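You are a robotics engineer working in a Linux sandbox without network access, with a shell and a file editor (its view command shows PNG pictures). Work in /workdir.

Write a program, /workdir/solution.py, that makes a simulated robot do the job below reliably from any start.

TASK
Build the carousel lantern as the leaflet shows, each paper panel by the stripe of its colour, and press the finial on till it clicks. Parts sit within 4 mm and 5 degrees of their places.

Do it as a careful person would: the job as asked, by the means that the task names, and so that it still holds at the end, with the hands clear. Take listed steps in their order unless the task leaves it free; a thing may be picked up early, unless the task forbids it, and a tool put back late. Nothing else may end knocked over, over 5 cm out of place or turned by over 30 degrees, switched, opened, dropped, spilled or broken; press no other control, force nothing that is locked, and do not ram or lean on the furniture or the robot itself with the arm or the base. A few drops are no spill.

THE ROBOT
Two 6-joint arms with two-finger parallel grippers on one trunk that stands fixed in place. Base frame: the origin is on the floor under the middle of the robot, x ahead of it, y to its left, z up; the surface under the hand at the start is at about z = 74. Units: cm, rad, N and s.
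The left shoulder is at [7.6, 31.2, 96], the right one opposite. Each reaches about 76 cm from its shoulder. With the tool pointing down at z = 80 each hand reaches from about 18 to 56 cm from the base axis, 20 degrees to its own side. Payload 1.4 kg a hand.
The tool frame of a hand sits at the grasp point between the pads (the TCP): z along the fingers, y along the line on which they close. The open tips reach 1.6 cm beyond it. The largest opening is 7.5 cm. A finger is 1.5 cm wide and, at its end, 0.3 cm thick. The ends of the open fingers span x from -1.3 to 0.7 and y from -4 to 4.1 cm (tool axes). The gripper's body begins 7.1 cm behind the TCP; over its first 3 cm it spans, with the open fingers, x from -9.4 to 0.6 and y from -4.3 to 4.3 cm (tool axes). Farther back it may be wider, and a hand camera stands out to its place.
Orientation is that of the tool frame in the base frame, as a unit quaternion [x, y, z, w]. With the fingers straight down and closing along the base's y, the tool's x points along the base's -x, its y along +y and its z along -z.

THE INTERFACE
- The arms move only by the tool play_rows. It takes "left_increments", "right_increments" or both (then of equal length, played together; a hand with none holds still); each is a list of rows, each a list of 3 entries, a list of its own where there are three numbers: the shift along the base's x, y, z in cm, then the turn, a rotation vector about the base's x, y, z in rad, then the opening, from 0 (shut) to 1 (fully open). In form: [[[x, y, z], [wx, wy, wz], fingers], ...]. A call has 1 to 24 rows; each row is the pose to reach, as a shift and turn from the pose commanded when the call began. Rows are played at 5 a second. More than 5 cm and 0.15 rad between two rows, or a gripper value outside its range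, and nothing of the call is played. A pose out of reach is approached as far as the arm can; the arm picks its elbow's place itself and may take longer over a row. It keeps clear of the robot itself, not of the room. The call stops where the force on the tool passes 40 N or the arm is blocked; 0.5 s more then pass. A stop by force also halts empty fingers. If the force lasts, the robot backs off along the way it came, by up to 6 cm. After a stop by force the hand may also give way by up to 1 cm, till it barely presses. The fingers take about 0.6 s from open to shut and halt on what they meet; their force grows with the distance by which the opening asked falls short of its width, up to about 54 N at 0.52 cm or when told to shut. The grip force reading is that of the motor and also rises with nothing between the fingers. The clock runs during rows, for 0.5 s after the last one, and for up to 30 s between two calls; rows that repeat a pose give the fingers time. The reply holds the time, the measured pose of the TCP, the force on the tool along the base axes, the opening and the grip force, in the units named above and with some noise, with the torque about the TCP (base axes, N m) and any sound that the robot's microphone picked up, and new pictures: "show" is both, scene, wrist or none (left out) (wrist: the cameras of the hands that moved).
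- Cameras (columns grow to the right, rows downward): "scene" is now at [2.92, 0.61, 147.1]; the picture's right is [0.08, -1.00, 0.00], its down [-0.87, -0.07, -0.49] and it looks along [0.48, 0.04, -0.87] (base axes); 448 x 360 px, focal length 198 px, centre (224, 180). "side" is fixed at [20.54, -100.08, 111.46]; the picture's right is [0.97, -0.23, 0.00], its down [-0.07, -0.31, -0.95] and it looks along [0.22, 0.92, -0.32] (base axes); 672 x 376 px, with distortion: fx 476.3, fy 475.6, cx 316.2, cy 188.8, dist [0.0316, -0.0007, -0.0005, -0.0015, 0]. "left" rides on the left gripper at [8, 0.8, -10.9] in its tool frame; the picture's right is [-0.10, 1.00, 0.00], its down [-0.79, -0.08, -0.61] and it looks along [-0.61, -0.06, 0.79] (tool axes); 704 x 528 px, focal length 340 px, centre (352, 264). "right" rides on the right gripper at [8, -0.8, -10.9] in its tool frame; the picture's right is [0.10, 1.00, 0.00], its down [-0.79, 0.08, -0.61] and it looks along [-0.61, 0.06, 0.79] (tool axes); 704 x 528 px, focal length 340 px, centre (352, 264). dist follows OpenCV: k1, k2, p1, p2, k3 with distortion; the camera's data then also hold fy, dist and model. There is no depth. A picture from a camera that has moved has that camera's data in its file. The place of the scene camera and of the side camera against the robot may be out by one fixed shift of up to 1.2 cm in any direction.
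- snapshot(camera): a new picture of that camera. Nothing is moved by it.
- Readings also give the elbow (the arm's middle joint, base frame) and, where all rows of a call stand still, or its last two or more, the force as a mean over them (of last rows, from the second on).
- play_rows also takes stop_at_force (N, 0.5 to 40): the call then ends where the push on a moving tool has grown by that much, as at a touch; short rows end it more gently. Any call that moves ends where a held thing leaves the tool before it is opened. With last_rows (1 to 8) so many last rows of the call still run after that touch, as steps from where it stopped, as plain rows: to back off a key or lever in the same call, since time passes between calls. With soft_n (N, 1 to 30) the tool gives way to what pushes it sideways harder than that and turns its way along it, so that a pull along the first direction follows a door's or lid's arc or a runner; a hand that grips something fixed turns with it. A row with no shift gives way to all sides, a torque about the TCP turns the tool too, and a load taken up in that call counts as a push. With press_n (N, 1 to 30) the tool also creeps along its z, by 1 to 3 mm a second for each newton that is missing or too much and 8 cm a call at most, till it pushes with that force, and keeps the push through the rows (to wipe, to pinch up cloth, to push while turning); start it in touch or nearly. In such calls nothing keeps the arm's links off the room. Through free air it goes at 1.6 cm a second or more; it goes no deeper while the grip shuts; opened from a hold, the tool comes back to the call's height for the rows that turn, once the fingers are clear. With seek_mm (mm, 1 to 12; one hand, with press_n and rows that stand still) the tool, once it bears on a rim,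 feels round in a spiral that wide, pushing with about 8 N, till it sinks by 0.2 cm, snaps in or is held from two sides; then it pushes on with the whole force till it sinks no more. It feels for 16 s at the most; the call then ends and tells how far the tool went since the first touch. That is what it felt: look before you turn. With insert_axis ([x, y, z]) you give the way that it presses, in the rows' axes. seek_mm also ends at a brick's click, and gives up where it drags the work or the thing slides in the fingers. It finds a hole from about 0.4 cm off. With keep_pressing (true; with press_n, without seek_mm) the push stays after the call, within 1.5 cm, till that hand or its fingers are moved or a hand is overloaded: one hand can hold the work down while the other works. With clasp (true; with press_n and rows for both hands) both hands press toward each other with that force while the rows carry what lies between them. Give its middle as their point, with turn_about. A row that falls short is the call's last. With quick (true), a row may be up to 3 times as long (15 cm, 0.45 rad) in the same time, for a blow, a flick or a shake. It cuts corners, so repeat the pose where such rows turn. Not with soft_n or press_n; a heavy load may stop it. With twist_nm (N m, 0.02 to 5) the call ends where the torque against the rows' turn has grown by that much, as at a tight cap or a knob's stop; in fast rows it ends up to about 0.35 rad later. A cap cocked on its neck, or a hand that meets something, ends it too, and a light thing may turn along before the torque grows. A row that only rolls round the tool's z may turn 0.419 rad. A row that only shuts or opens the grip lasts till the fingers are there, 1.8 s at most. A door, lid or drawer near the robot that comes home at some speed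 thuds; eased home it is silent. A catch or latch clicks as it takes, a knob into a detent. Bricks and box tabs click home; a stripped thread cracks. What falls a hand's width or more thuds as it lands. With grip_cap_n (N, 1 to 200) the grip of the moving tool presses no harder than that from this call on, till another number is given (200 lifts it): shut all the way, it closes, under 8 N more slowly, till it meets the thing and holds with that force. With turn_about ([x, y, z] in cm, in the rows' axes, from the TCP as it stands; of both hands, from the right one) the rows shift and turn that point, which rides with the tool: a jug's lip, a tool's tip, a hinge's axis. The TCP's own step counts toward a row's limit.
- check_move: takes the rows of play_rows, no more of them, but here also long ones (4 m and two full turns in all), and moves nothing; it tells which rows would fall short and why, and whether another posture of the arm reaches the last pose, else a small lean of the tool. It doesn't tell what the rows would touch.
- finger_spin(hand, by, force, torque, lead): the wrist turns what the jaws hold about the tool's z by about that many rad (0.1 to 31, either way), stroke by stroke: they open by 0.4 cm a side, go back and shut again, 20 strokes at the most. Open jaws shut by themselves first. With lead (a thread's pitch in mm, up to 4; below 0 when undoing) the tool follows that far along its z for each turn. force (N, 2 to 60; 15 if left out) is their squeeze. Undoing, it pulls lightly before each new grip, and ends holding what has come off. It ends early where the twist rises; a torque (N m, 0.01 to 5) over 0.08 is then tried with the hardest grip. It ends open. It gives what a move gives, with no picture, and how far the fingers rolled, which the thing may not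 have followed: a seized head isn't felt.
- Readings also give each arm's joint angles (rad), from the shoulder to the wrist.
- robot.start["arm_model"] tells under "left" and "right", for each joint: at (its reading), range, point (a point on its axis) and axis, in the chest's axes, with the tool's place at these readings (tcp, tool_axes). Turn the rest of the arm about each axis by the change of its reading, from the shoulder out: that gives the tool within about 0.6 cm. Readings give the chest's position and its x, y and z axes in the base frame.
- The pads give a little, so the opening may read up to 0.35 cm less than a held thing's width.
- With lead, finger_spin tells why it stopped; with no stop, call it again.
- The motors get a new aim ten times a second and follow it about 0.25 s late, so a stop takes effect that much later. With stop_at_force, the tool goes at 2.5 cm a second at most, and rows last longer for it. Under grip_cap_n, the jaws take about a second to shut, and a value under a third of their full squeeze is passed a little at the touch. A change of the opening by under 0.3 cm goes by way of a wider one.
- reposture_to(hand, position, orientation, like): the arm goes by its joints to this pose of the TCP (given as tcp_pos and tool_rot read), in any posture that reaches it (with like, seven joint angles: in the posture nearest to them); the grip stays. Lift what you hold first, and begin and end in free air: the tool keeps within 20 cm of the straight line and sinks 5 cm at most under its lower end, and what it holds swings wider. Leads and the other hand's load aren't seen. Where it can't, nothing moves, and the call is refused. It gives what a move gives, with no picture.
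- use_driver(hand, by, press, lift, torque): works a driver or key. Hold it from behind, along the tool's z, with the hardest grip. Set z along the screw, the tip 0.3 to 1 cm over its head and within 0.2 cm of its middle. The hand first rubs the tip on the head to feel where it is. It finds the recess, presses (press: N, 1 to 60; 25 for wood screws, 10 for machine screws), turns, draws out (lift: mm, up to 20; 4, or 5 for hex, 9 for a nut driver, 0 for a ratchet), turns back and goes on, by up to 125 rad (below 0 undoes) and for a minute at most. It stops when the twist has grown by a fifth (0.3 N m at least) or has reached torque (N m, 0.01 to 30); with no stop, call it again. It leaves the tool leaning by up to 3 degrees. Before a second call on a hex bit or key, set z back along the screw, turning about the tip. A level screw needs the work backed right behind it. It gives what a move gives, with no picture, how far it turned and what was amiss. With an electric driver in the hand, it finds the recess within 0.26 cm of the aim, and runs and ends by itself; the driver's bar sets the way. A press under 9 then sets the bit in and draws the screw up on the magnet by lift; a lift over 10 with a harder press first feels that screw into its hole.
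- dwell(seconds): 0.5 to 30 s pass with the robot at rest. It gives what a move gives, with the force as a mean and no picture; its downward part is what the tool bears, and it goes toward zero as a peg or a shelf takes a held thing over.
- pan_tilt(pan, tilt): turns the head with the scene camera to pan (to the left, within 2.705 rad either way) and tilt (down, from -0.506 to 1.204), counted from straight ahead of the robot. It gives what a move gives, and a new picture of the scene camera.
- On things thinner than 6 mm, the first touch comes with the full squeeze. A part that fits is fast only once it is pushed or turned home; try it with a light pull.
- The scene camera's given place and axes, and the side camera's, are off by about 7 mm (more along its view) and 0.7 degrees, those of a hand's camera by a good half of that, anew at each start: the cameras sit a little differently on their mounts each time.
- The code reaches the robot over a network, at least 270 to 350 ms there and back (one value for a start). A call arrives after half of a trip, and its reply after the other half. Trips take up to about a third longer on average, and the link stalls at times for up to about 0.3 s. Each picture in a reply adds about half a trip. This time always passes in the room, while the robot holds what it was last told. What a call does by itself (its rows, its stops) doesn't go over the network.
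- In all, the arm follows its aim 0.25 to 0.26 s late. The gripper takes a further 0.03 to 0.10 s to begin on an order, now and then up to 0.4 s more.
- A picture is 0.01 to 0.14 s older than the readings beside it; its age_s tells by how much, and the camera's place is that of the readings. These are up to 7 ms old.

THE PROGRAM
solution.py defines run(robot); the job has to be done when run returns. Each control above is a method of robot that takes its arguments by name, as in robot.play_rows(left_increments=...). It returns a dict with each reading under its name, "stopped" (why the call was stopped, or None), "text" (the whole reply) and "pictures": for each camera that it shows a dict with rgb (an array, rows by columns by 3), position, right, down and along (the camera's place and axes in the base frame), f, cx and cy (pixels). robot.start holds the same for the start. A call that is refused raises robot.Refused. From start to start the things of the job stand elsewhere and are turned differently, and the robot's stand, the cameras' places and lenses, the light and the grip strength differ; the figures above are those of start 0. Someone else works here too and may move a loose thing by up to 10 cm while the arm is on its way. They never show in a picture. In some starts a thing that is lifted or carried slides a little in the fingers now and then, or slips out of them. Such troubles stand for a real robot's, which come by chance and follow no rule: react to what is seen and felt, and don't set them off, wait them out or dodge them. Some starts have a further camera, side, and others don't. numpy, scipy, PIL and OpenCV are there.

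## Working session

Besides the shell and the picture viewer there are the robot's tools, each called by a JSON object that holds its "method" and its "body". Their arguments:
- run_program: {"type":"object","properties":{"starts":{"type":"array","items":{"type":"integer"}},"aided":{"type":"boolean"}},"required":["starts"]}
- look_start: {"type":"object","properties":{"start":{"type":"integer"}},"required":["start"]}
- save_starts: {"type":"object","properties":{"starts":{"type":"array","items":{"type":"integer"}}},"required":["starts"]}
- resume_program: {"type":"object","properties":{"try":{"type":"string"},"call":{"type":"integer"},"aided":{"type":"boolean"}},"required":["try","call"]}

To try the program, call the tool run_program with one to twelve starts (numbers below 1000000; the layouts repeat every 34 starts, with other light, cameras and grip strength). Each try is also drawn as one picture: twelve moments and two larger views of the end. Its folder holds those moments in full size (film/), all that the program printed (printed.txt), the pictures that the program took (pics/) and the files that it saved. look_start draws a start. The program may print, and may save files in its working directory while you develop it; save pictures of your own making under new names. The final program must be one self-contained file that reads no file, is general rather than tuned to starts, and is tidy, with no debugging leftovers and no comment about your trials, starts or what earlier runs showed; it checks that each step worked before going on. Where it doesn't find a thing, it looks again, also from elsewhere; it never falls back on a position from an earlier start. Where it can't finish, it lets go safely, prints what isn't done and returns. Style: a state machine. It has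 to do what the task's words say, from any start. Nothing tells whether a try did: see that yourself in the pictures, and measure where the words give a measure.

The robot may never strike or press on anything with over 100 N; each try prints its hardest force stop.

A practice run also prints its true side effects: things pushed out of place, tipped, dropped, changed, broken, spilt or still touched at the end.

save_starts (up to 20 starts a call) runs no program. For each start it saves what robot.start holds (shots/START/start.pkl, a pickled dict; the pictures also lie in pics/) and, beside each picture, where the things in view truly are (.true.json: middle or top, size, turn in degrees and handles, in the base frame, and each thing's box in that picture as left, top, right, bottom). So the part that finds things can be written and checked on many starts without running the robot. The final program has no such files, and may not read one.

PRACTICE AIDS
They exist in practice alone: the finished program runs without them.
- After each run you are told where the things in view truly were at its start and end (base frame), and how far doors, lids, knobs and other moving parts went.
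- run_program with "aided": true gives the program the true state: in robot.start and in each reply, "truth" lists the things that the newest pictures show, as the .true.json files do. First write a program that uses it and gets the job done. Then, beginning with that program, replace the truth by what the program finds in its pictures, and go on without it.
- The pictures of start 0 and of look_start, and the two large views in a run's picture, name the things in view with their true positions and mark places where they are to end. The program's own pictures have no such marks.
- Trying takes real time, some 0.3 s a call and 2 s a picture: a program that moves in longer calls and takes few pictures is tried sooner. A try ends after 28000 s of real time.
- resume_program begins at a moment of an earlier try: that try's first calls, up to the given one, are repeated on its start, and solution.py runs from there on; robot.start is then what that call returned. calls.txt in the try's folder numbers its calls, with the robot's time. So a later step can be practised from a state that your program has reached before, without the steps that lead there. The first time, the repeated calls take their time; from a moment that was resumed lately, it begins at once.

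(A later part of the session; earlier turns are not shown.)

```bash
cd /workdir; cat src/parts.py src/skills.py
```

```text
# ---------------------------------------------------------------- the parts, and how they may be held

HOVER = 1.8
NOBODY = np.zeros((0, 4))
HERE = np.eye(4)


class Grip:
    """A tool pose in a part's frame that puts the pads, this far beyond the TCP, on a point."""

    def __init__(self, point, yaw, pitch, depth, cost=0.0, roll=0):
        R = down(yaw * DEGREE, pitch * DEGREE, roll * DEGREE)
        self.pose, self.cost = pose(np.array(point, float) - depth * R[:, 2], R), cost


class Part(Body):
    """A piece of the lantern. Its `mouth` goes `entry` deep into its place; it is lifted by `lift` to come free."""

    sides, width, spare, force = 24, 1.0, 2.4, 54
    lift, entry, mouth, span = 2.0, 1.0, 0.0, 1.2
    aim = (0.05, 0.05, 0.15, 0.02, 0.02, 0.3)

    def __init__(self, kit, name, shape):
        super().__init__(kit.world, name, shape)
        self.kit = kit
        self.turns = [pose(turn=rot_z(2 * math.pi * k / self.sides)) for k in range(self.sides)]
        body = Solids([(shape, HERE)])
        hand = kit.rig.arms[0].hand_balls(self.width + self.spare)
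        self.grips = [g for g in self.ways_to_hold() if body.gap(moved_balls(g.pose, hand)) > 0.25]

    def ways_to_hold(self):
        raise NotImplementedError

    def places(self):
        """The poses in which the part may end."""
        raise NotImplementedError

    def bearers(self, place):
        """The things to be measured before the part goes to this place."""
        return [self.kit.base]

    def nearest_place(self, goal):
        """The end pose, as now known, that is most like this one."""
        place = min(self.places(), key=lambda T: distance(T, goal))
        return min((place @ turn for turn in self.turns), key=lambda T: angle(T, goal))


class Light(Part):
    width, spare, force, entry = 3.6, 2.0, 30, WELL_DEPTH
    aim = (0.07, 0.07, 0.15, 0.05, 0.05, 0.3)

    def ways_to_hold(self):
        return [Grip((0, 0, 1.15 + 0.004 * abs(pitch)), 0, pitch, 1.2, abs(pitch - 20) / 20)
                for pitch in (-30, -15, 0, 15, 28, 38, 46)]

    def places(self):
        wells = [self.kit.base.pose() @ pose((0, y, -WELL_DEPTH)) for y in (-WELL, WELL)]
        others = [light.pose() for light in self.kit.lights if light is not self and light.local is not None]
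        return [well for well in wells if all(distance(well, T) > 2.5 for T in others)]


class Spindle(Part):
    width, lift, entry, mouth = 1.6, TENON + 1.0, TENON, -TENON
    aim = (0.03, 0.03, 0.15, 0.02, 0.02, 0.3)

    def ways_to_hold(self):
        return [Grip((0, 0, 1.9), 0, pitch, 0.6, abs(pitch - 28) / 20) for pitch in (15, 28, 38, 46)]

    def places(self):
        return [self.kit.base.pose()]


class Carousel(Part):
    width, lift, entry, mouth = 1.4, 4.5, 1.5, -1.5

    def ways_to_hold(self):
        return [Grip((0, 0, 1.3), 0, pitch, 0.9, abs(pitch - 15) / 20) for pitch in (0, 15, 28, 38, 46)]

    def places(self):
        return [pose(apply(self.kit.spindle.pose(), SPINDLE_HEIGHT * UP), self.kit.base.pose()[:3, :3])]

    def bearers(self, place):
        return [self.kit.base, self.kit.spindle]


class Post(Part):
    sides, width, spare, lift, entry, mouth = 1, 1.8, 2.0, TENON + 1.0, TENON, -TENON
    aim = (0.03, 0.03, 0.15, 0.015, 0.015, 0.02)

    def ways_to_hold(self):
        return [Grip((0, 0, z), yaw, pitch, 0.3, z / 5 + abs(pitch - 28) / 25) for yaw in (0, 90, 180, 270)
                for z in (4, 6.5, 9, 11.5) for pitch in (-70, -55, -40, -20, 0, 15, 28, 40, 52, 65, 78)]

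    def places(self):
        sockets = [self.kit.base.pose() @ pose(turn=rot_z(k * QUARTER)) @ pose((-SOCKET, SOCKET, 0)) for k in range(4)]
        others = [post.pose() for post in self.kit.posts if post is not self and post.local is not None]
        return [T for T in sockets if all(distance(T, there) > 2.5 for there in others)]


class Panel(Part):
    sides, width, spare, lift, entry, span = 2, 0.35, 2.4, 3.6, POST_HEIGHT, 4.5
    aim = (0.05, 0.08, 0.2, 0.015, 0.025, 0.008)

    def ways_to_hold(self):
        return [Grip((0, y, PANEL_HEIGHT - 0.7), 90, pitch, 0.8, abs(y) / 4 + abs(pitch - 15) / 40)
                for y in (-4.5, -2.2, 0, 2.2, 4.5) for pitch in (-45, -30, -15, 0, 15, 30, 45, 55, 65, 75)]

    def side(self):
        return self.kit.base.pose() @ pose(turn=rot_z(STRIPES.index(self.name) * QUARTER)) @ pose((SOCKET, 0, 0))

    def places(self):
        side = self.side()
        posts = [inv(side) @ post.pose() for post in self.bearers(side)[1:]]
        if len(posts) != 2:
            return [side]
        a, b = sorted((min(apply(T, [(0.65, 0, POST_HEIGHT), (0, -0.65, POST_HEIGHT)]), key=lambda p: abs(p[1]))
                       for T in posts), key=lambda p: p[1])
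        return [side @ pose((a + b) / 2 * [1, 1, 0], rot_z(math.atan2(a[0] - b[0], b[1] - a[1])))]

    def bearers(self, place):
        return [self.kit.base] + [post for post in self.kit.posts if distance(post.pose(), place) < SOCKET + 1.0]


class Frame(Part):
    sides, width, spare, lift, entry, span = 4, 1.8, 2.4, 2.5, 1.3, 7.0
    aim = (0.07, 0.07, 0.15, 0.015, 0.015, 0.008)

    def ways_to_hold(self):
        return [Grip((x, 0, 0.62 + 0.003 * pitch), 0, pitch, 1.25, abs(pitch - 10) / 20)
                for x in (-3.1, 2.4) for pitch in (0, 12, 24, 36)]

    def places(self):
        return [self.kit.base.pose() @ pose((0, 0, POST_HEIGHT))]

    def bearers(self, place):
        return [self.kit.base] + self.kit.posts


class Finial(Part):
    width, spare, entry = 2.8, 2.0, 1.0

    def ways_to_hold(self):
        return [Grip((0, 0, 2.05), 0, pitch, 0.8, abs(pitch - 10) / 20) for pitch in range(-75, 91, 15)]

    def places(self):
        return [self.kit.frame.pose() @ pose((0, 0, FRAME_THICKNESS))]

    def bearers(self, place):
        return [self.kit.frame]


class Kit:
    """All things on the table."""

    def __init__(self, rig):
        self.rig, self.world = rig, rig.world
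        self.trunk = Body(self.world, "trunk", trunk_shape())
        self.world.put(self.trunk, np.eye(4), np.zeros(6))
        self.table = Body(self.world, "table", table_shape())
        self.leaflet = Body(self.world, "leaflet", leaflet_shape())
        self.base = Body(self.world, "base", base_shape())
        self.rack = Body(self.world, "rack", rack_shape())
        self.tray = Body(self.world, "tray", tray_shape())
        self.lights = [Light(self, "tea light %d" % k, light_shape()) for k in (1, 2)]
        self.spindle = Spindle(self, "spindle", spindle_shape())
        self.carousel = Carousel(self, "carousel", carousel_shape())
        self.posts = [Post(self, "post %d" % k, post_shape()) for k in (1, 2, 3, 4)]
        self.panels = [Panel(self, colour, panel_shape(colour)) for colour in STRIPES]
        self.frame = Frame(self, "frame", frame_shape())
        self.finial = Finial(self, "finial", finial_shape())


# ---------------------------------------------------------------- choosing hands and grips

PASSING = 7.0      # the cost of passing a part from hand to hand
MEETING = np.array([36.0, 0.0, 102.0])


def effort(room, *tools):
    """A cost for having the tool at all these poses; infinite where it cannot be."""
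    joints = [room.arm.joints_for(T) for T in tools]
    cost = max(strain(q) for q in joints)
    for q in joints if cost < math.inf else ():
        gap = room.gap(q)
        if gap < 0.05:
            return math.inf
        cost += 1.5 * max(0.0, 0.8 - gap)
    return cost


def cheapest(options):
    return min(options, key=lambda option: option[0], default=(math.inf,))


def picks(arm, part):
    """The ways in which the arm can take the part: cost, grip and the tool's pose in the part's frame."""
    room = Room(arm, part.width + part.spare, ignore=[part], partner=NOBODY)
    found = []
    for grip, turn in itertools.product(part.grips, part.turns):
        tool = part.pose() @ turn @ grip.pose
        cost = effort(room, tool, backed_off(tool), shifted(tool, part.lift * UP))
        if cost < math.inf:
            found.append((cost + grip.cost, grip, turn @ grip.pose))
    return sorted(found, key=lambda option: option[0])


class Placing:
    """The ways in which the hands can get a part to one of some places."""

    def __init__(self, part, places):
        self.part, self.places, self.rig = part, places, part.kit.rig
        self.rooms = {arm: Room(arm, part.width + part.spare / 2, ignore=[part], partner=NOBODY) for arm in self.rig.arms}
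        self.hands = {arm: arm.hand_balls(part.width + part.spare) for arm in self.rig.arms}
        self.by_grip = {}

    def direct(self, arm, hold):
        """The least cost of placing the part with this hold, and the part's pose then."""
        options = []
        for goal in (place @ turn for place in self.places for turn in self.part.turns):
            tool = goal @ hold
            above = shifted(tool, (self.part.entry + HOVER) * UP)
            options.append((effort(self.rooms[arm], tool, backed_off(tool, 2.5), above), goal))
        return cheapest(options)

    def cost(self, arm, grip):
        if (arm, grip) not in self.by_grip:
            self.by_grip[arm, grip] = self.direct(arm, grip.pose)[0]
        return self.by_grip[arm, grip]

    def passing(self, starts, limit=math.inf):
        """The best way on from one of these (cost, arm, hold) by the other hand.

        Gives the cost, that arm and hold, the other hand's hold and the part's pose when it is passed.
        """
        part, best = self.part, (limit,)
        pairs = [(cost + PASSING + grip.cost + self.cost(self.rig.other(arm), grip), arm, hold, turn @ grip.pose)
                 for cost, arm, hold in starts for grip in part.grips for turn in part.turns[::1 + part.sides // 12]]
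        for cost, arm, hold, new_hold in sorted(pairs, key=lambda pair: pair[0]):
            if cost + 1.0 >= best[0]:
                break
            price, *meeting = self.meeting(arm, hold, new_hold)
            best = cheapest([best, (cost + price, arm, hold, new_hold, *meeting)])
        return best if len(best) > 1 else (math.inf,)

    def passing_twice(self, starts):
        """The same, where the part has to come back to the first hand in a new hold."""
        for cost, arm, hold in starts[:12]:
            middles = []
            for grip, turn in itertools.product(self.part.grips, self.part.turns[::1 + self.part.sides // 6]):
                price, *meeting = self.meeting(arm, hold, turn @ grip.pose)
                if price < math.inf:
                    middles.append((cost + PASSING + price, self.rig.other(arm), turn @ grip.pose, *meeting))
            best = self.passing([middle[:3] for middle in middles])
            for _, _, new_hold, meeting in middles if best[0] < math.inf else ():
                if new_hold is best[2]:
                    return best[0], arm, hold, new_hold, meeting
        return (math.inf,)

    def meeting(self, giver, hold, new_hold):
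        """The best pose of the part for the other hand to take it in: cost and pose."""
        taker, part = self.rig.other(giver), self.part
        wide = part.width + part.spare
        for one, two in ((0.0, 0.0), (0.0, BACK_OFF), (BACK_OFF, 0.0)):
            if balls_gap(moved_balls(backed_off(hold, one), self.hands[giver]),
                         moved_balls(backed_off(new_hold, two), self.hands[taker])) < 1.5:
                return (math.inf,)
        easy = [down(-0.9 * SIDE[arm.hand], 0.8) @ T[:3, :3].T for arm, T in ((giver, hold), (taker, new_hold))]
        mean = Rotation.from_matrix(easy).mean().as_matrix()
        options = []
        for scatter in RANDOM.normal(size=(300, 6)).clip(-2, 2) * [4.0, 4.0, 3.0, 0.5, 0.5, 0.5]:
            T = pose(MEETING + scatter[:3], rot(scatter[3:]) @ mean) @ pose(-(hold[:3, 3] + new_hold[:3, 3]) / 2)
            cost = strain(giver.joints_for(T @ hold)) + 0.6 * tilt_of(T)
            if cost < math.inf:
                options.append((cost + strain(taker.joints_for(T @ new_hold)), T))
        for cost, T in sorted(options, key=lambda option: option[0])[:25]:
            if cost == math.inf:
                break
            for arm, mine, theirs in ((giver, hold, new_hold), (taker, new_hold, hold)):
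                waiting = self.rig.other(arm)
                partner = waiting.balls(waiting.joints_for(T @ theirs), waiting.hand_balls(part.width))
                cost += effort(Room(arm, wide, ignore=[part], partner=partner), T @ mine, backed_off(T @ mine))
            if cost < math.inf and self.rooms[giver].solids.gap(moved_balls(T, shape_balls(part.shape))) > 2.0:
                return cost, T
        return (math.inf,)

    def best_way(self, starts, direct):
        best = cheapest([direct, self.passing(starts, direct[0])])
        return best if best[0] < math.inf else self.passing_twice(starts)

    def best_pick(self):
        """The best way to begin: cost, arm and hold."""
        starts = sorted(((cost, arm, hold, grip) for arm in self.rig.arms for cost, grip, hold in picks(arm, self.part)),
                        key=lambda start: start[0])
        direct = cheapest([(cost + self.cost(arm, grip), arm, hold) for cost, arm, hold, grip in starts])
        return self.best_way([start[:3] for start in starts[:60]], direct)[:3]


# ---------------------------------------------------------------- what the hands can do

ON_PART = (0.2, 0.1, 0.15, 0.03, 0.05, 0.04)       # how well the open fingers are set, in the tool's axes
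SLIDE = (0.1, 0.02, 0.1, 0.005, 0.04, 0.005)       # how a part may shift between the pads


class Trouble(Exception):
    """A step did not work out."""


def around(point, size):
    return np.asarray(point) + size * np.array([(1, 1, 0), (1, -1, 0), (-1, 1, 0), (-1, -1, 0), (0, 0, 0)], float)


class Hands:
    """Moving, looking, taking and putting."""

    def __init__(self, rig, kit):
        self.rig, self.kit, self.world = rig, kit, rig.world

    # ---- moving

    def go(self, arm, q, grip=None):
        """Takes the arm to a posture by a free way; the other arm makes room if it has to."""
        if grip is not None and abs(grip - arm.grip) > 0.3:
            arm.fingers(grip)
        for attempt in range(3):
            room = Room.now(arm)
            way = room.route(arm.joints, q) if room.gap(q) > -0.1 else None
            log('go', arm.hand, way and len(way), 'gap', room.gap(q), 'from', room.gap(arm.joints))  #D
            if way is None:
                if attempt == 0 and self.rig.other(arm).held is None:
                    self.rest(self.rig.other(arm))
            elif arm.follow(room.paced(way), rest=2):
                return
        raise Trouble("the %s arm finds no way" % arm.hand)

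    def rest(self, arm):
        side = SIDE[arm.hand]
        room = Room.now(arm)
        q = arm.joints_for(pose((24, 38 * side, 108), down(0.0, 0.5)))
        way = room.route(arm.joints, q)
        log('rest', arm.hand, way and len(way))  #D
        if way is not None:
            arm.follow(room.paced(way))

    def withdraw(self, arm):
        arm.glide(Room(arm).way_out(arm.tool), 0.9)

    def make_room(self, arm, *tools):
        """Sends the other arm away if it is near any of these poses."""
        partner = self.rig.other(arm)
        joints = [q for q in map(arm.joints_for, tools) if q is not None]
        if partner.held is None and any(balls_gap(arm.balls(q), partner.balls()) < 3.0 for q in joints):
            self.rest(partner)

    def carry(self, arm, poses, step=0.7, free=True):
        """Takes the held part along straight lines through these poses."""
        path, start = [], arm.tool
        for T in poses:
            goal = T @ inv(arm.held.local)
            piece = arm.line(goal, step, start)
            if piece is None:
                raise Trouble("the place of the %s is out of reach" % arm.held.name)
            path, start = path + piece, goal
        return arm.follow(path, free=free)

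    # ---- looking

    def look(self, arm, *bodies):
        picture = self.rig.look(arm)
        return {body: picture.locate(body) for body in bodies}

    def view(self, arm, points, reach, wish, bodies, partner=None):
        """Takes a camera to where it sees these points, and measures the bodies; None if it has no such view."""
        q = best_view(arm, points, reach, wish, bodies[-1:], partner)
        if q is None:
            log('no view')  #D
            return None
        self.go(arm, q)
        return self.look(arm, *bodies)

    def watch(self, arm, goal):
        """Sets the free hand's camera to see, from the side, how the held part goes into its place."""
        part, watcher = arm.held, self.rig.other(arm)
        tools = [shifted(goal, height * UP) @ inv(part.local) for height in (0.0, part.entry + HOVER)]
        tools.append(backed_off(tools[0], 7.0))
        busy = np.vstack([arm.balls()] + [arm.balls(q) for q in map(arm.joints_for, tools) if q is not None])
        mouth = apply(goal, (part.mouth + part.entry) * UP)
        sight = mouth - (tools[1] @ arm.camera.local)[:3, 3]
        bearing = math.atan2(sight[1], sight[0])

        def wish(azimuth, slant):
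            return 4 * math.cos(azimuth - bearing) ** 2 + ((slant - 60 * DEGREE) / 0.3) ** 2

        points = np.vstack([around(mouth + 0.2 * UP, part.span), around(mouth + 2 * UP, part.span)])
        q = best_view(watcher, points, 17.0 + part.span, wish, [part], busy)
        if q is None:
            log('no watch')  #D
            return []
        self.go(watcher, q, OPEN)
        return [watcher]

    # ---- taking

    def take(self, arm, part, hold):
        """Grips a part that stands, lies or is held by the other hand."""
        giver = self.rig.other(arm) if self.rig.other(arm).held is part else None
        bearers = [part.parent] if isinstance(part.parent, Body) else []
        tool = part.pose() @ hold
        before = Room(arm, part.width + part.spare, partner=None if giver else NOBODY).way_out(tool)
        self.make_room(arm, tool, before)
        self.go(arm, arm.joints_for(before), part.width + part.spare)
        if self.look(arm, *bearers, part)[part] is False:
            log('NOT SEEN', part.name)  #D
        if not arm.glide(part.pose() @ hold, 0.8):
            raise Trouble("the hand does not get to the " + part.name)
        self.look(arm, *bearers, part)
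        arm.settle(HERE, part.pose() @ hold, ON_PART, 4)
        log('set', show(inv(part.pose() @ hold) @ arm.tool))  #D
        arm.fingers(0.0, part.force)
        log('grip', part.name, arm.opening, arm.reply[arm.hand + '_grasp_force'])  #D
        if abs(arm.opening - part.width + 0.1) > 0.3:
            arm.fingers(part.width + part.spare)
            self.withdraw(arm)
            raise Trouble("the fingers missed the " + part.name)
        if giver is not None:
            giver.fingers(part.width + part.spare)
            giver.held = None
        self.world.attach(part, arm)
        arm.held = part
        self.world.loosen(part, (0.06, 0.12, 0.06, 0.02, 0.02, 0.02), arm.tool)
        self.look(arm, part)
        if giver is not None:
            self.withdraw(giver)
        else:
            arm.glide(shifted(arm.tool, part.lift * UP), 0.5, free=False)
        self.world.loosen(part, SLIDE, arm.tool)
        self.look(arm, part)
        log('held', show(inv(hold) @ inv(part.local)))  #D

    def pass_on(self, giver, new_hold, meeting):
        part, taker = giver.held, self.rig.other(giver)
        self.make_room(giver, meeting @ inv(part.local))
        self.go(giver, giver.joints_for(meeting @ inv(part.local)))
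        self.look(giver, part)
        self.take(taker, part, new_hold)

    # ---- putting

    def measure(self, arms, goal):
        """Looks at the held part and its place; gives the place as it is now known."""
        part = arms[0].held
        for arm in arms:
            self.look(arm, *part.bearers(goal), part)
        return part.nearest_place(goal)

    def bring(self, arm, goal):
        """Brings the held part over its place; gives the arms that see it, and the place."""
        part = arm.held
        tools = [shifted(goal, height * UP) @ inv(part.local) for height in (part.entry + HOVER, 0.0)]
        self.make_room(arm, *tools)
        self.go(arm, arm.joints_for(tools[0]))
        self.world.loosen(part, SLIDE, arm.tool)
        goal = self.measure([arm], goal)
        arms = [arm] + self.watch(arm, goal)
        return arms, self.measure(arms, goal)

    def line_up(self, arms, goal, height, offset=HERE):
        """Sets the part's mouth this high over the rim of its place."""
        arm, part = arms[0], arms[0].held
        mouth = pose(part.mouth * UP)
        self.carry(arm, [goal @ pose((part.entry + height) * UP) @ offset])
        for attempt in range(4):
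            goal = self.measure(arms, goal)
            aim = goal @ pose((part.entry + height) * UP) @ offset @ mouth
            log('  lined', show(inv(aim) @ part.pose() @ mouth))  #D
            if arm.is_at(part.local @ mouth, aim, part.aim):
                break
            arm.settle(part.local @ mouth, aim, part.aim, 4)
        return goal

    def let_go(self, arm, parent):
        part = arm.held
        arm.fingers(part.width + part.spare / 2)
        self.world.attach(part, parent)
        arm.held = None
        self.world.loosen(part, (0.08, 0.08, 0.15, 0.015, 0.015, 0.015))
        self.withdraw(arm)
```

```bash
cd /workdir; cat src/ex7.py src/truth.py src/debug.py dry.py off.py viz.py t13.py
```

```text
def setup(robot):
    spy=instrument(robot);rig=Rig(spy);w=rig.world
    for a in rig.arms:
        a.follow(Room(a).paced([a.joints,inverse(a.hand,pose([13,53*SIDE[a.hand],101],down(1.2*SIDE[a.hand],.2)))]))
    spy.pan_tilt(pan=0.0,tilt=1.05);rig.look_from_above();T=spy.truth;T=T['things'] if isinstance(T,dict) else T
    kit=kit_from_truth(rig,T);H=Hands(rig,kit);base=kit.base;P=base.pose()[:3,3]
    for a in rig.arms:
        s=SIDE[a.hand]
        for d,az,el in ((34,-45*s,40),(27,-85*s,45),(27,-10*s,35)): H.view(a,around(P,8),d,liking(az*DEGREE,el*DEGREE),[base])
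        H.rest(a)
    L=rig.arms[0];H.view(L,around(kit.rack.pose()[:3,3]+3*UP,9),32,liking(-.3,.7),[base,kit.rack]+kit.posts+[kit.spindle,kit.rack])
    return rig,kit,H
def fetch(H,p,places):
    b=Placing(p,places).best_pick()
    log('==== FETCH',p.name,b[0],len(b)>1 and b[1].hand)
    if b[0]==math.inf: return None
    arm=b[1];H.take(arm,p,b[2])
    for k in range(3):
        P=Placing(p,places);hold=inv(p.local);c,goal=P.direct(arm,hold);way=P.best_way([(0.0,arm,hold)],(c,))
        if len(way)==1: break
        log('== PASS',way[0],c);H.pass_on(arm,way[3],way[4]);arm=H.rig.other(arm)
    return arm,goal
def depth(H,arms,goal,tag):
    goal=H.measure(arms,goal);p=arms[0].held;m=pose(p.mouth*UP);e=inv(goal@pose(p.entry*UP)@m)@p.pose()@m
    log('>>',tag,p.name,show(e),'F',np.array(arms[0].reply[arms[0].hand+'_contact_force']),'hand',show(inv(H.hold0)@p.local));return goal,-e[2,3]
def attempt(H,arms,goal,kind):
    arm=arms[0];p=arm.held;up=lambda h:pose((p.entry+h)*UP)
    if kind=='A':
        goal=H.line_up(arms,goal,.25);H.hold0=p.local.copy();H.carry(arm,[goal@up(-.7)],.2,False)
    if kind=='C':
        goal=H.line_up(arms,goal,.2);H.hold0=p.local.copy();H.carry(arm,[goal@up(0)],.2,False)
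        arm.send([arm.aim]*2,press_n=10,seek_mm=3,insert_axis=[0,0,-1]);arm.note(arm.joints_in(arm.reply));arm.lose_aim();arm.strained()
    if kind=='B':
        cam=(inv(goal)@arm.tool@arm.camera.local)[:3,3]
        u=unit([np.sign(cam[0]),np.sign(cam[1]),0]);r=.85 if isinstance(p,Post) else .4;c=pose(r*u+p.mouth*UP)
        tip=lambda a,e:pose(-e*u)@c@pose(turn=rot(a*np.cross(UP,u)))@inv(c)
        e=.2 if isinstance(p,Post) else .14
        aim=p.aim;p.aim=(.06,.06,.15,.03,.03,aim[5]);goal=H.line_up(arms,goal,.25,tip(.1,e));p.aim=aim;H.hold0=p.local.copy()
        H.carry(arm,[goal@up(-.4)@tip(.1,e),goal@up(-.45)@tip(.1,-.12),goal@up(-.8)@tip(.03,-.05)],.12,False)
    return depth(H,arms,goal,kind)
def seat(H,arms,goal):
    arm=arms[0];p=arm.held
    while p.pose()[2,3]-goal[2,3]>4:
        H.carry(arm,[shifted(goal,(p.pose()[2,3]-goal[2,3]-3.5)*UP)],.5,False);goal,d=depth(H,arms,goal,'down')
        if p.entry-d>4 and getattr(H,'lastd',0)>d-1: break
        H.lastd=d
    H.lastd=0
    H.carry(arm,[shifted(goal,-.15*UP)],.4,False);goal,d=depth(H,arms,goal,'seat')
    H.let_go(arm,H.kit.base)
    for a in arms: H.look(a,*p.bearers(goal),p)
    log('>> DONE',p.name,show(inv(p.nearest_place(goal))@p.pose()))
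def put(H,p,places,kinds,tests=0):
    f=fetch(H,p,places)
    if f is None: return False
    arms,goal=H.bring(*f)
    for k,kind in enumerate(kinds):
        goal,d=attempt(H,arms,goal,kind)
        if d>.3 and k>=tests: break
        H.carry(arms[0],[shifted(p.pose(),(d+.3)*UP)],.4,False)
    else: raise Trouble('no insertion')
    seat(H,arms,goal);return True
def run(robot):
    import traceback
    try:
        rig,kit,H=setup(robot)
        for p in kit.lights:
            if p.local is not None: put(H,p,p.places(),'AAAA')
        put(H,kit.spindle,kit.spindle.places(),'AAABBBCABABAB',6)
        p=kit.posts[0];put(H,p,[min(p.places(),key=lambda T:T[0,3]-T[1,3])],'AAABBBCABABAB',6)
        p=kit.carousel;f=fetch(H,p,p.places());arms,goal=H.bring(*f);arm=arms[0];o=rig.other(arm)
        H.rest(o);H.go(arm,arm.joints_for(pose([36,-4*SIDE[o.hand],100],down(1.2*SIDE[o.hand],1.35))))
        for az,sl in ((-1.7*SIDE[o.hand],1.3),(-1.1*SIDE[o.hand],1.2)): H.view(o,around(p.pose()[:3,3],1),14,liking(az,sl),[p])
        H.rest(o);arms,goal=H.bring(arm,goal)
        goal,d=attempt(H,arms,goal,'A');seat(H,arms,goal)
    except Exception: log(traceback.format_exc())

def kit_from_truth(rig,things):
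    kit=Kit(rig);w=rig.world;g=lambda n:[t for t in things if t['name']==n];flat=[.1,.1,.005,1e-4,1e-4,.01]
    P=lambda t,z,dy=90:pose([*t['centre'][:2],z],rot_z((t['yaw']+dy)*DEGREE))
    w.put(kit.base,P(g('lantern base')[0],BASE_TOP),flat)
    ps=sorted(g('grooved post'),key=lambda t:t['centre'][0]);sp=g('bamboo spindle')[0];R=P(ps[0],BOARD_TOP);R=P(dict(sp,yaw=ps[0]['yaw']),BOARD_TOP)@pose([-8.7,11.5,0]);w.put(kit.rack,R,flat)
    tx,ty=round((R[0,3]-1.5)/5)*5+21,round((R[1,3]+.5)/5)*5-32
    w.put(kit.table,pose([tx,ty,74]),[.3,.3,0,0,0,.003]);w.put(kit.leaflet,pose([tx+2,ty+3,74],rot_y(.49)),[1,1,0,0,0,.03])
    for k,x in enumerate(RACK_SLOTS):
        w.put(kit.posts[k],pose([x,BAR_Y,2.05]),[.04,.04,.03,.004,.004,.02],kit.rack)
        w.put(kit.panels[STRIPES.index(RACK_ORDER[k])],pose([x,8.5,0]),[.08,.1,.02,.002,.03,.01],kit.rack)
    w.put(kit.spindle,pose([8.7,-11.5,2.1]),[.04,.04,.05,.005,.005,.001],kit.rack)
    for b,t in zip(kit.lights,g('tea light')): w.put(b,P(t,t['centre'][2]-.9),[.2,.2,.1,.003+t['tilt']*.012,.003+t['tilt']*.012,.001])
    for t in g('carp carousel'): w.put(kit.carousel,P(t,t['centre'][2]+.67),[.2,.2,.3,.06,.06,.001])
    for t in g('top frame'): w.put(kit.frame,P(t,t['centre'][2]-.9),[.2,.2,.2,.04,.04,.02])
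    for t in g('lotus finial'): w.put(kit.finial,P(t,t['centre'][2]-2) if t['tilt']<45 else pose(t['centre'],rot_z(t['yaw']*DEGREE)@rot_y(1.4))@pose([0,0,-2]),[.2,.2,.1,.005,.005,.001])
    tr=[t for t in g('bamboo board') if t['centre'][1]<0];w.put(kit.tray,P(tr[0],BOARD_TOP) if tr else pose([tx-19.5,ty-31,BOARD_TOP]),[.5,.5,.01,1e-4,1e-4,.03])
    return kit

import pickle as _pk, os as _os, time as _time, zlib as _zl
_LOG=open('log.txt','a')
_T=[0.0];_N=[0]
def log(*a):
    with np.printoptions(precision=1,suppress=True,linewidth=200):
        print('%4.0f'%_T[0],*[('%.2f'%x if isinstance(x,float) else x) for x in a],file=_LOG,flush=True)
def show(T):
    return 'mm[%.1f %.1f %.1f] deg[%.1f %.1f %.1f]'%(*10*T[:3,3],*np.degrees(rotvec(T[:3,:3])))
def dump_state(rig):
    w=rig.world
    return dict(P=w.covariance.copy(),arms=[dict(errors=a.errors.copy(),read=a.read,play=a.play,opening=a.opening,aim=a.aim,lag=a.lag.copy(),lag_doubt=a.lag_doubt.copy(),lean=a.lean,grip=a.grip,held=a.held and a.held.name) for a in rig.arms],
        bodies=[(n.name,None if n.parent is None else getattr(n.parent,'name',None) or n.parent.hand,n.local,n.slots.start) for n in w.nodes if isinstance(n,Body)])
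def instrument(robot):
    class Spy:
        Refused=getattr(robot,'Refused',Exception);start=robot.start;rig=None;calls=0;truth=None
        def __getattr__(s,name):
            def f(**k):
                s.calls+=1;r=getattr(robot,name)(**k)
                if 't' in r: _T[0]=r['t']
                if name=='snapshot': s.data=r['pictures'][k['camera']];s.cam=k['camera'];s.truth=r.get('truth')
                else:
                    ex=[l for l in r['text'].split('\n') if l and not l.startswith(('left_','right_','chest','head','t:','right joints','left joints'))]
                    if ex or r.get('stopped'): log('NOTE call',s.calls,name,ex,r.get('stopped'))
                return r
            return f
    spy=Spy();init=Picture.__init__;loc=Picture.locate
    def pinit(self,world,*a):
        init(self,world,*a);_N[0]+=1;self.n=_N[0]
        open('p%03d.pkl'%self.n,'wb').write(_zl.compress(_pk.dumps(dict(cam=spy.cam,data={k:v for k,v in spy.data.items() if k!='rgb'},state=dump_state(world.arms[0].rig),call=spy.calls,truth=spy.truth)),1))
        log('  PIC',self.n,spy.cam,'call',spy.calls)
    def ploc(self,body,*a,**k):
        M=inv(self.camera.pose())@body.pose();f=loc(self,body,*a,**k)
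        if f is not None: log('    see' if f else '    MISS',body.name,'%.2f chi %.0f len %.0f'%self.last,show(inv(M)@inv(self.camera.pose())@body.pose()) if f else '')
        return f
    Picture.__init__=pinit;Picture.locate=ploc
    return spy
# dry run with an ideal fake robot (pictures are blank)
import pickle,sys,os,json,numpy as np
g={};exec(compile(open('/workdir/solution.py').read(),'/workdir/solution.py','exec'),g)
sys.path.insert(0,'/workdir');import tt
s=int(sys.argv[1]);st=pickle.load(open(f'shots/{s}/start.pkl','rb'));TH=tt.things(s)
os.makedirs('/tmp/dry',exist_ok=True);os.chdir('/tmp/dry');g['_LOG']=open('log.txt','w')
Rot=g['Rotation']
class R:
    start=st;Refused=ValueError
    def __init__(r): r.T={h:g['pose'](st[h+'_tcp_pos'],Rot.from_quat(st[h+'_tool_rot']).as_matrix()) for h in g['HANDS']};r.o=dict(left=7.5,right=7.5);r.t=0
    def rep(r):
        d=dict(st,text='',stopped=None,t=r.t)
        for h,T in r.T.items():
            q=g['inverse'](h,T);S=g['SIDE'][h]
            d.update({h+'_tcp_pos':T[:3,3],h+'_tool_rot':Rot.from_matrix(T[:3,:3]).as_quat(),h+'_joint angles':[-S*q[0],q[1],0,q[2],q[3],S*q[4]+np.pi/2,S*q[5]],h+'_opening':r.o[h]})
        return d
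    def play_rows(r,**k):
        for h in r.T:
            rows=k.get(h+'_increments')
            if rows:
                C=r.T[h];P=C;assert len(rows)<=24
                for a,b,c in rows:
                    T=g['pose'](C[:3,3]+a,g['rot'](b)@C[:3,:3]);assert g['distance'](P,T)<=5 and g['angle'](P,T)<=.15,(g['distance'](P,T),g['angle'](P,T));P=T
                r.T[h]=T;r.o[h]=c*7.5 if c>0 else g['_W'][0];r.t+=.2*len(rows)+.85
        return r.rep()
    def pan_tilt(r,**k): return r.rep()
    def snapshot(r,camera):
        p=dict(st['pictures'][camera])
        if camera!='scene':
            C=r.T[camera]@g['camera_mount'](camera);p.update(position=C[:3,3],right=C[:3,0],down=C[:3,1],along=C[:3,2],rgb=p['rgb']*0+90)
        r.t+=.5;return dict(pictures={camera:p},truth=TH,text='')
g['_W']=[1]
_t=g['Hands'].take
def take(s,arm,part,hold): g['_W'][0]=part.width;return _t(s,arm,part,hold)
g['Hands'].take=take
g['Picture'].locate=lambda *a,**k:None
g['Picture'].fit=lambda *a,**k:None
g['run'](R())
# offline helpers: load the modules, rebuild a logged state, overlay drawing
import pickle,json,glob,sys,time,os,zlib
os.chdir('/workdir')
MODS=[m for m in 'geom kin shapes world vision arm plan parts survey skills truth'.split() if os.path.exists(f'/workdir/src/{m}.py')]
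for _m in MODS: exec(compile(open(f'/workdir/src/{_m}.py').read(),f'/workdir/src/{_m}.py','exec'))
exec(open('/workdir/src/debug.py').read().replace("open('log.txt','a')","sys.stdout"))
exec(open('/workdir/viz.py').read())
np.set_printoptions(precision=3,suppress=True,linewidth=170)
class Stub:
    def __init__(s,start): s.start=start
    def snapshot(s,camera): return {'pictures':{camera:s.pic}}
START0=pickle.load(open('/workdir/shots/0/start.pkl','rb'))
def rundir(run): return run if '/' in run else glob.glob('/workdir/runs/*%s_start%s'%tuple(run.split('_')))[0]
def reload(run,n):
    run=rundir(run);d=pickle.loads(zlib.decompress(open(f'{run}/p{n:03d}.pkl','rb').read()));st=d['state']
    rig=Rig(Stub(START0));w=rig.world;kit=Kit(rig)
    B={b.name:b for b in w.nodes if isinstance(b,Body)};B.update({a.hand:a for a in rig.arms})
    for name,par,loc,slot in st['bodies']:
        assert B[name].slots.start==slot;B[name].parent=B.get(par);B[name].local=loc
    for a,s in zip(rig.arms,st['arms']):
        for k,v in s.items(): setattr(a,k,v)
        a.held=B.get(s['held']);a.refresh()
    rig.robot.pic=dict(d['data'],rgb=cv2.imread(f"{run}/pics/{d['call']+1:03d}_{d['cam']}.png")[:,:,::-1])
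    pic=rig.look_from_above() if d['cam']=='scene' else rig.look(B[d['cam']])
    w.covariance=np.zeros((STATE_SIZE,STATE_SIZE));k=len(st['P']);w.covariance[:k,:k]=st['P'];pic.truth=d['truth'];pic.kit=kit;return pic,B
def overlay(pic,bodies,sc=2,crop=None,text='',flip=True):
    im=cv2.resize((np.clip(pic.rgb[:,:,::-1],0,1)*255).astype(np.uint8),None,fx=sc,fy=sc,interpolation=cv2.INTER_CUBIC)
    U=[]
    for b in bodies:
        o=pic.outline(b,inv(pic.camera.pose())@b.pose())
        if len(o.uv)==0: continue
        o.match(.7);U.append(o.uv)
        for (u,v),m,s,w,st in zip((o.uv+.5)*sc,o.miss,o.sure,o.weight,o.step):
            c=(255,255,255) if w<.5*min(st,5) else (255,255,0) if abs(m)<.9 and s>.5 else (255,0,255)
            im[int(v):int(v)+(2 if sc>2 else 1),int(u):int(u)+2]=c
    if isinstance(crop,str):
        if U: U=np.vstack(U);lo=np.maximum(U.min(0)-15,0).astype(int);hi=(U.max(0)+15).astype(int);crop=(*lo,*hi)
        else: crop=None
    if crop is not None: im=im[int(crop[1]*sc):int(crop[3]*sc),int(crop[0]*sc):int(crop[2]*sc)]
    if flip: im=im[::-1,::-1]
    im=np.ascontiguousarray(im);cv2.putText(im,text,(3,12),0,.45,(0,255,255),1)
    return im
def tile(ims,out='/workdir/v/a.png',W=1800):
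    rows=[[]];w=0
    for i in ims:
        if i.size==0: continue
        if w+i.shape[1]>W and rows[-1]: rows.append([]);w=0
        rows[-1].append(i);w+=i.shape[1]
    R=[]
    for r in rows:
        H=max(i.shape[0] for i in r);R.append(np.hstack([cv2.copyMakeBorder(i,0,H-i.shape[0],0,2,0) for i in r]))
    W=max(r.shape[1] for r in R);cv2.imwrite(out,np.vstack([cv2.copyMakeBorder(r,0,2,0,W-r.shape[1],0) for r in R]))
def zoom(pic,P,half,sc,bodies=(),text=''):
    uv=pic.project(apply(inv(pic.camera.pose()),np.array(P)));hx,hy=(half,half) if np.isscalar(half) else half
    uv=np.clip(uv,0,pic.size);c=(max(int(uv[0]-hx),0),max(int(uv[1]-hy),0),int(uv[0]+hx),int(uv[1]+hy));return overlay(pic,bodies,sc,c,text,pic.camera.name!='scene camera')
exec(open('off.py').read())
for run in ('008_start0','008_start2'):
    lg,calls=pickle.load(open(f'runs/{run}/log.pkl','rb'));h='right';S=np.array([1,1,-1,1,1,1]);q0=inverse(h,lg[0]['cmd'][h]);print(run,q0,gravity_torques(h,q0))
    for l in lg[::1]:
        C=camera_pose(l['pic']);q=inverse(h,C@inv(camera_mount(h)));a=inverse(h,l['cmd'][h])
        print(l['tag'][:4].ljust(4),'%4.0f'%((a-q0)[0]*1e3),'|',' '.join('%6.1f'%x for x in (q-q0)*S*1e3),' | aim-read',' '.join('%5.1f'%x for x in (a-q)*S*1e3))
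```

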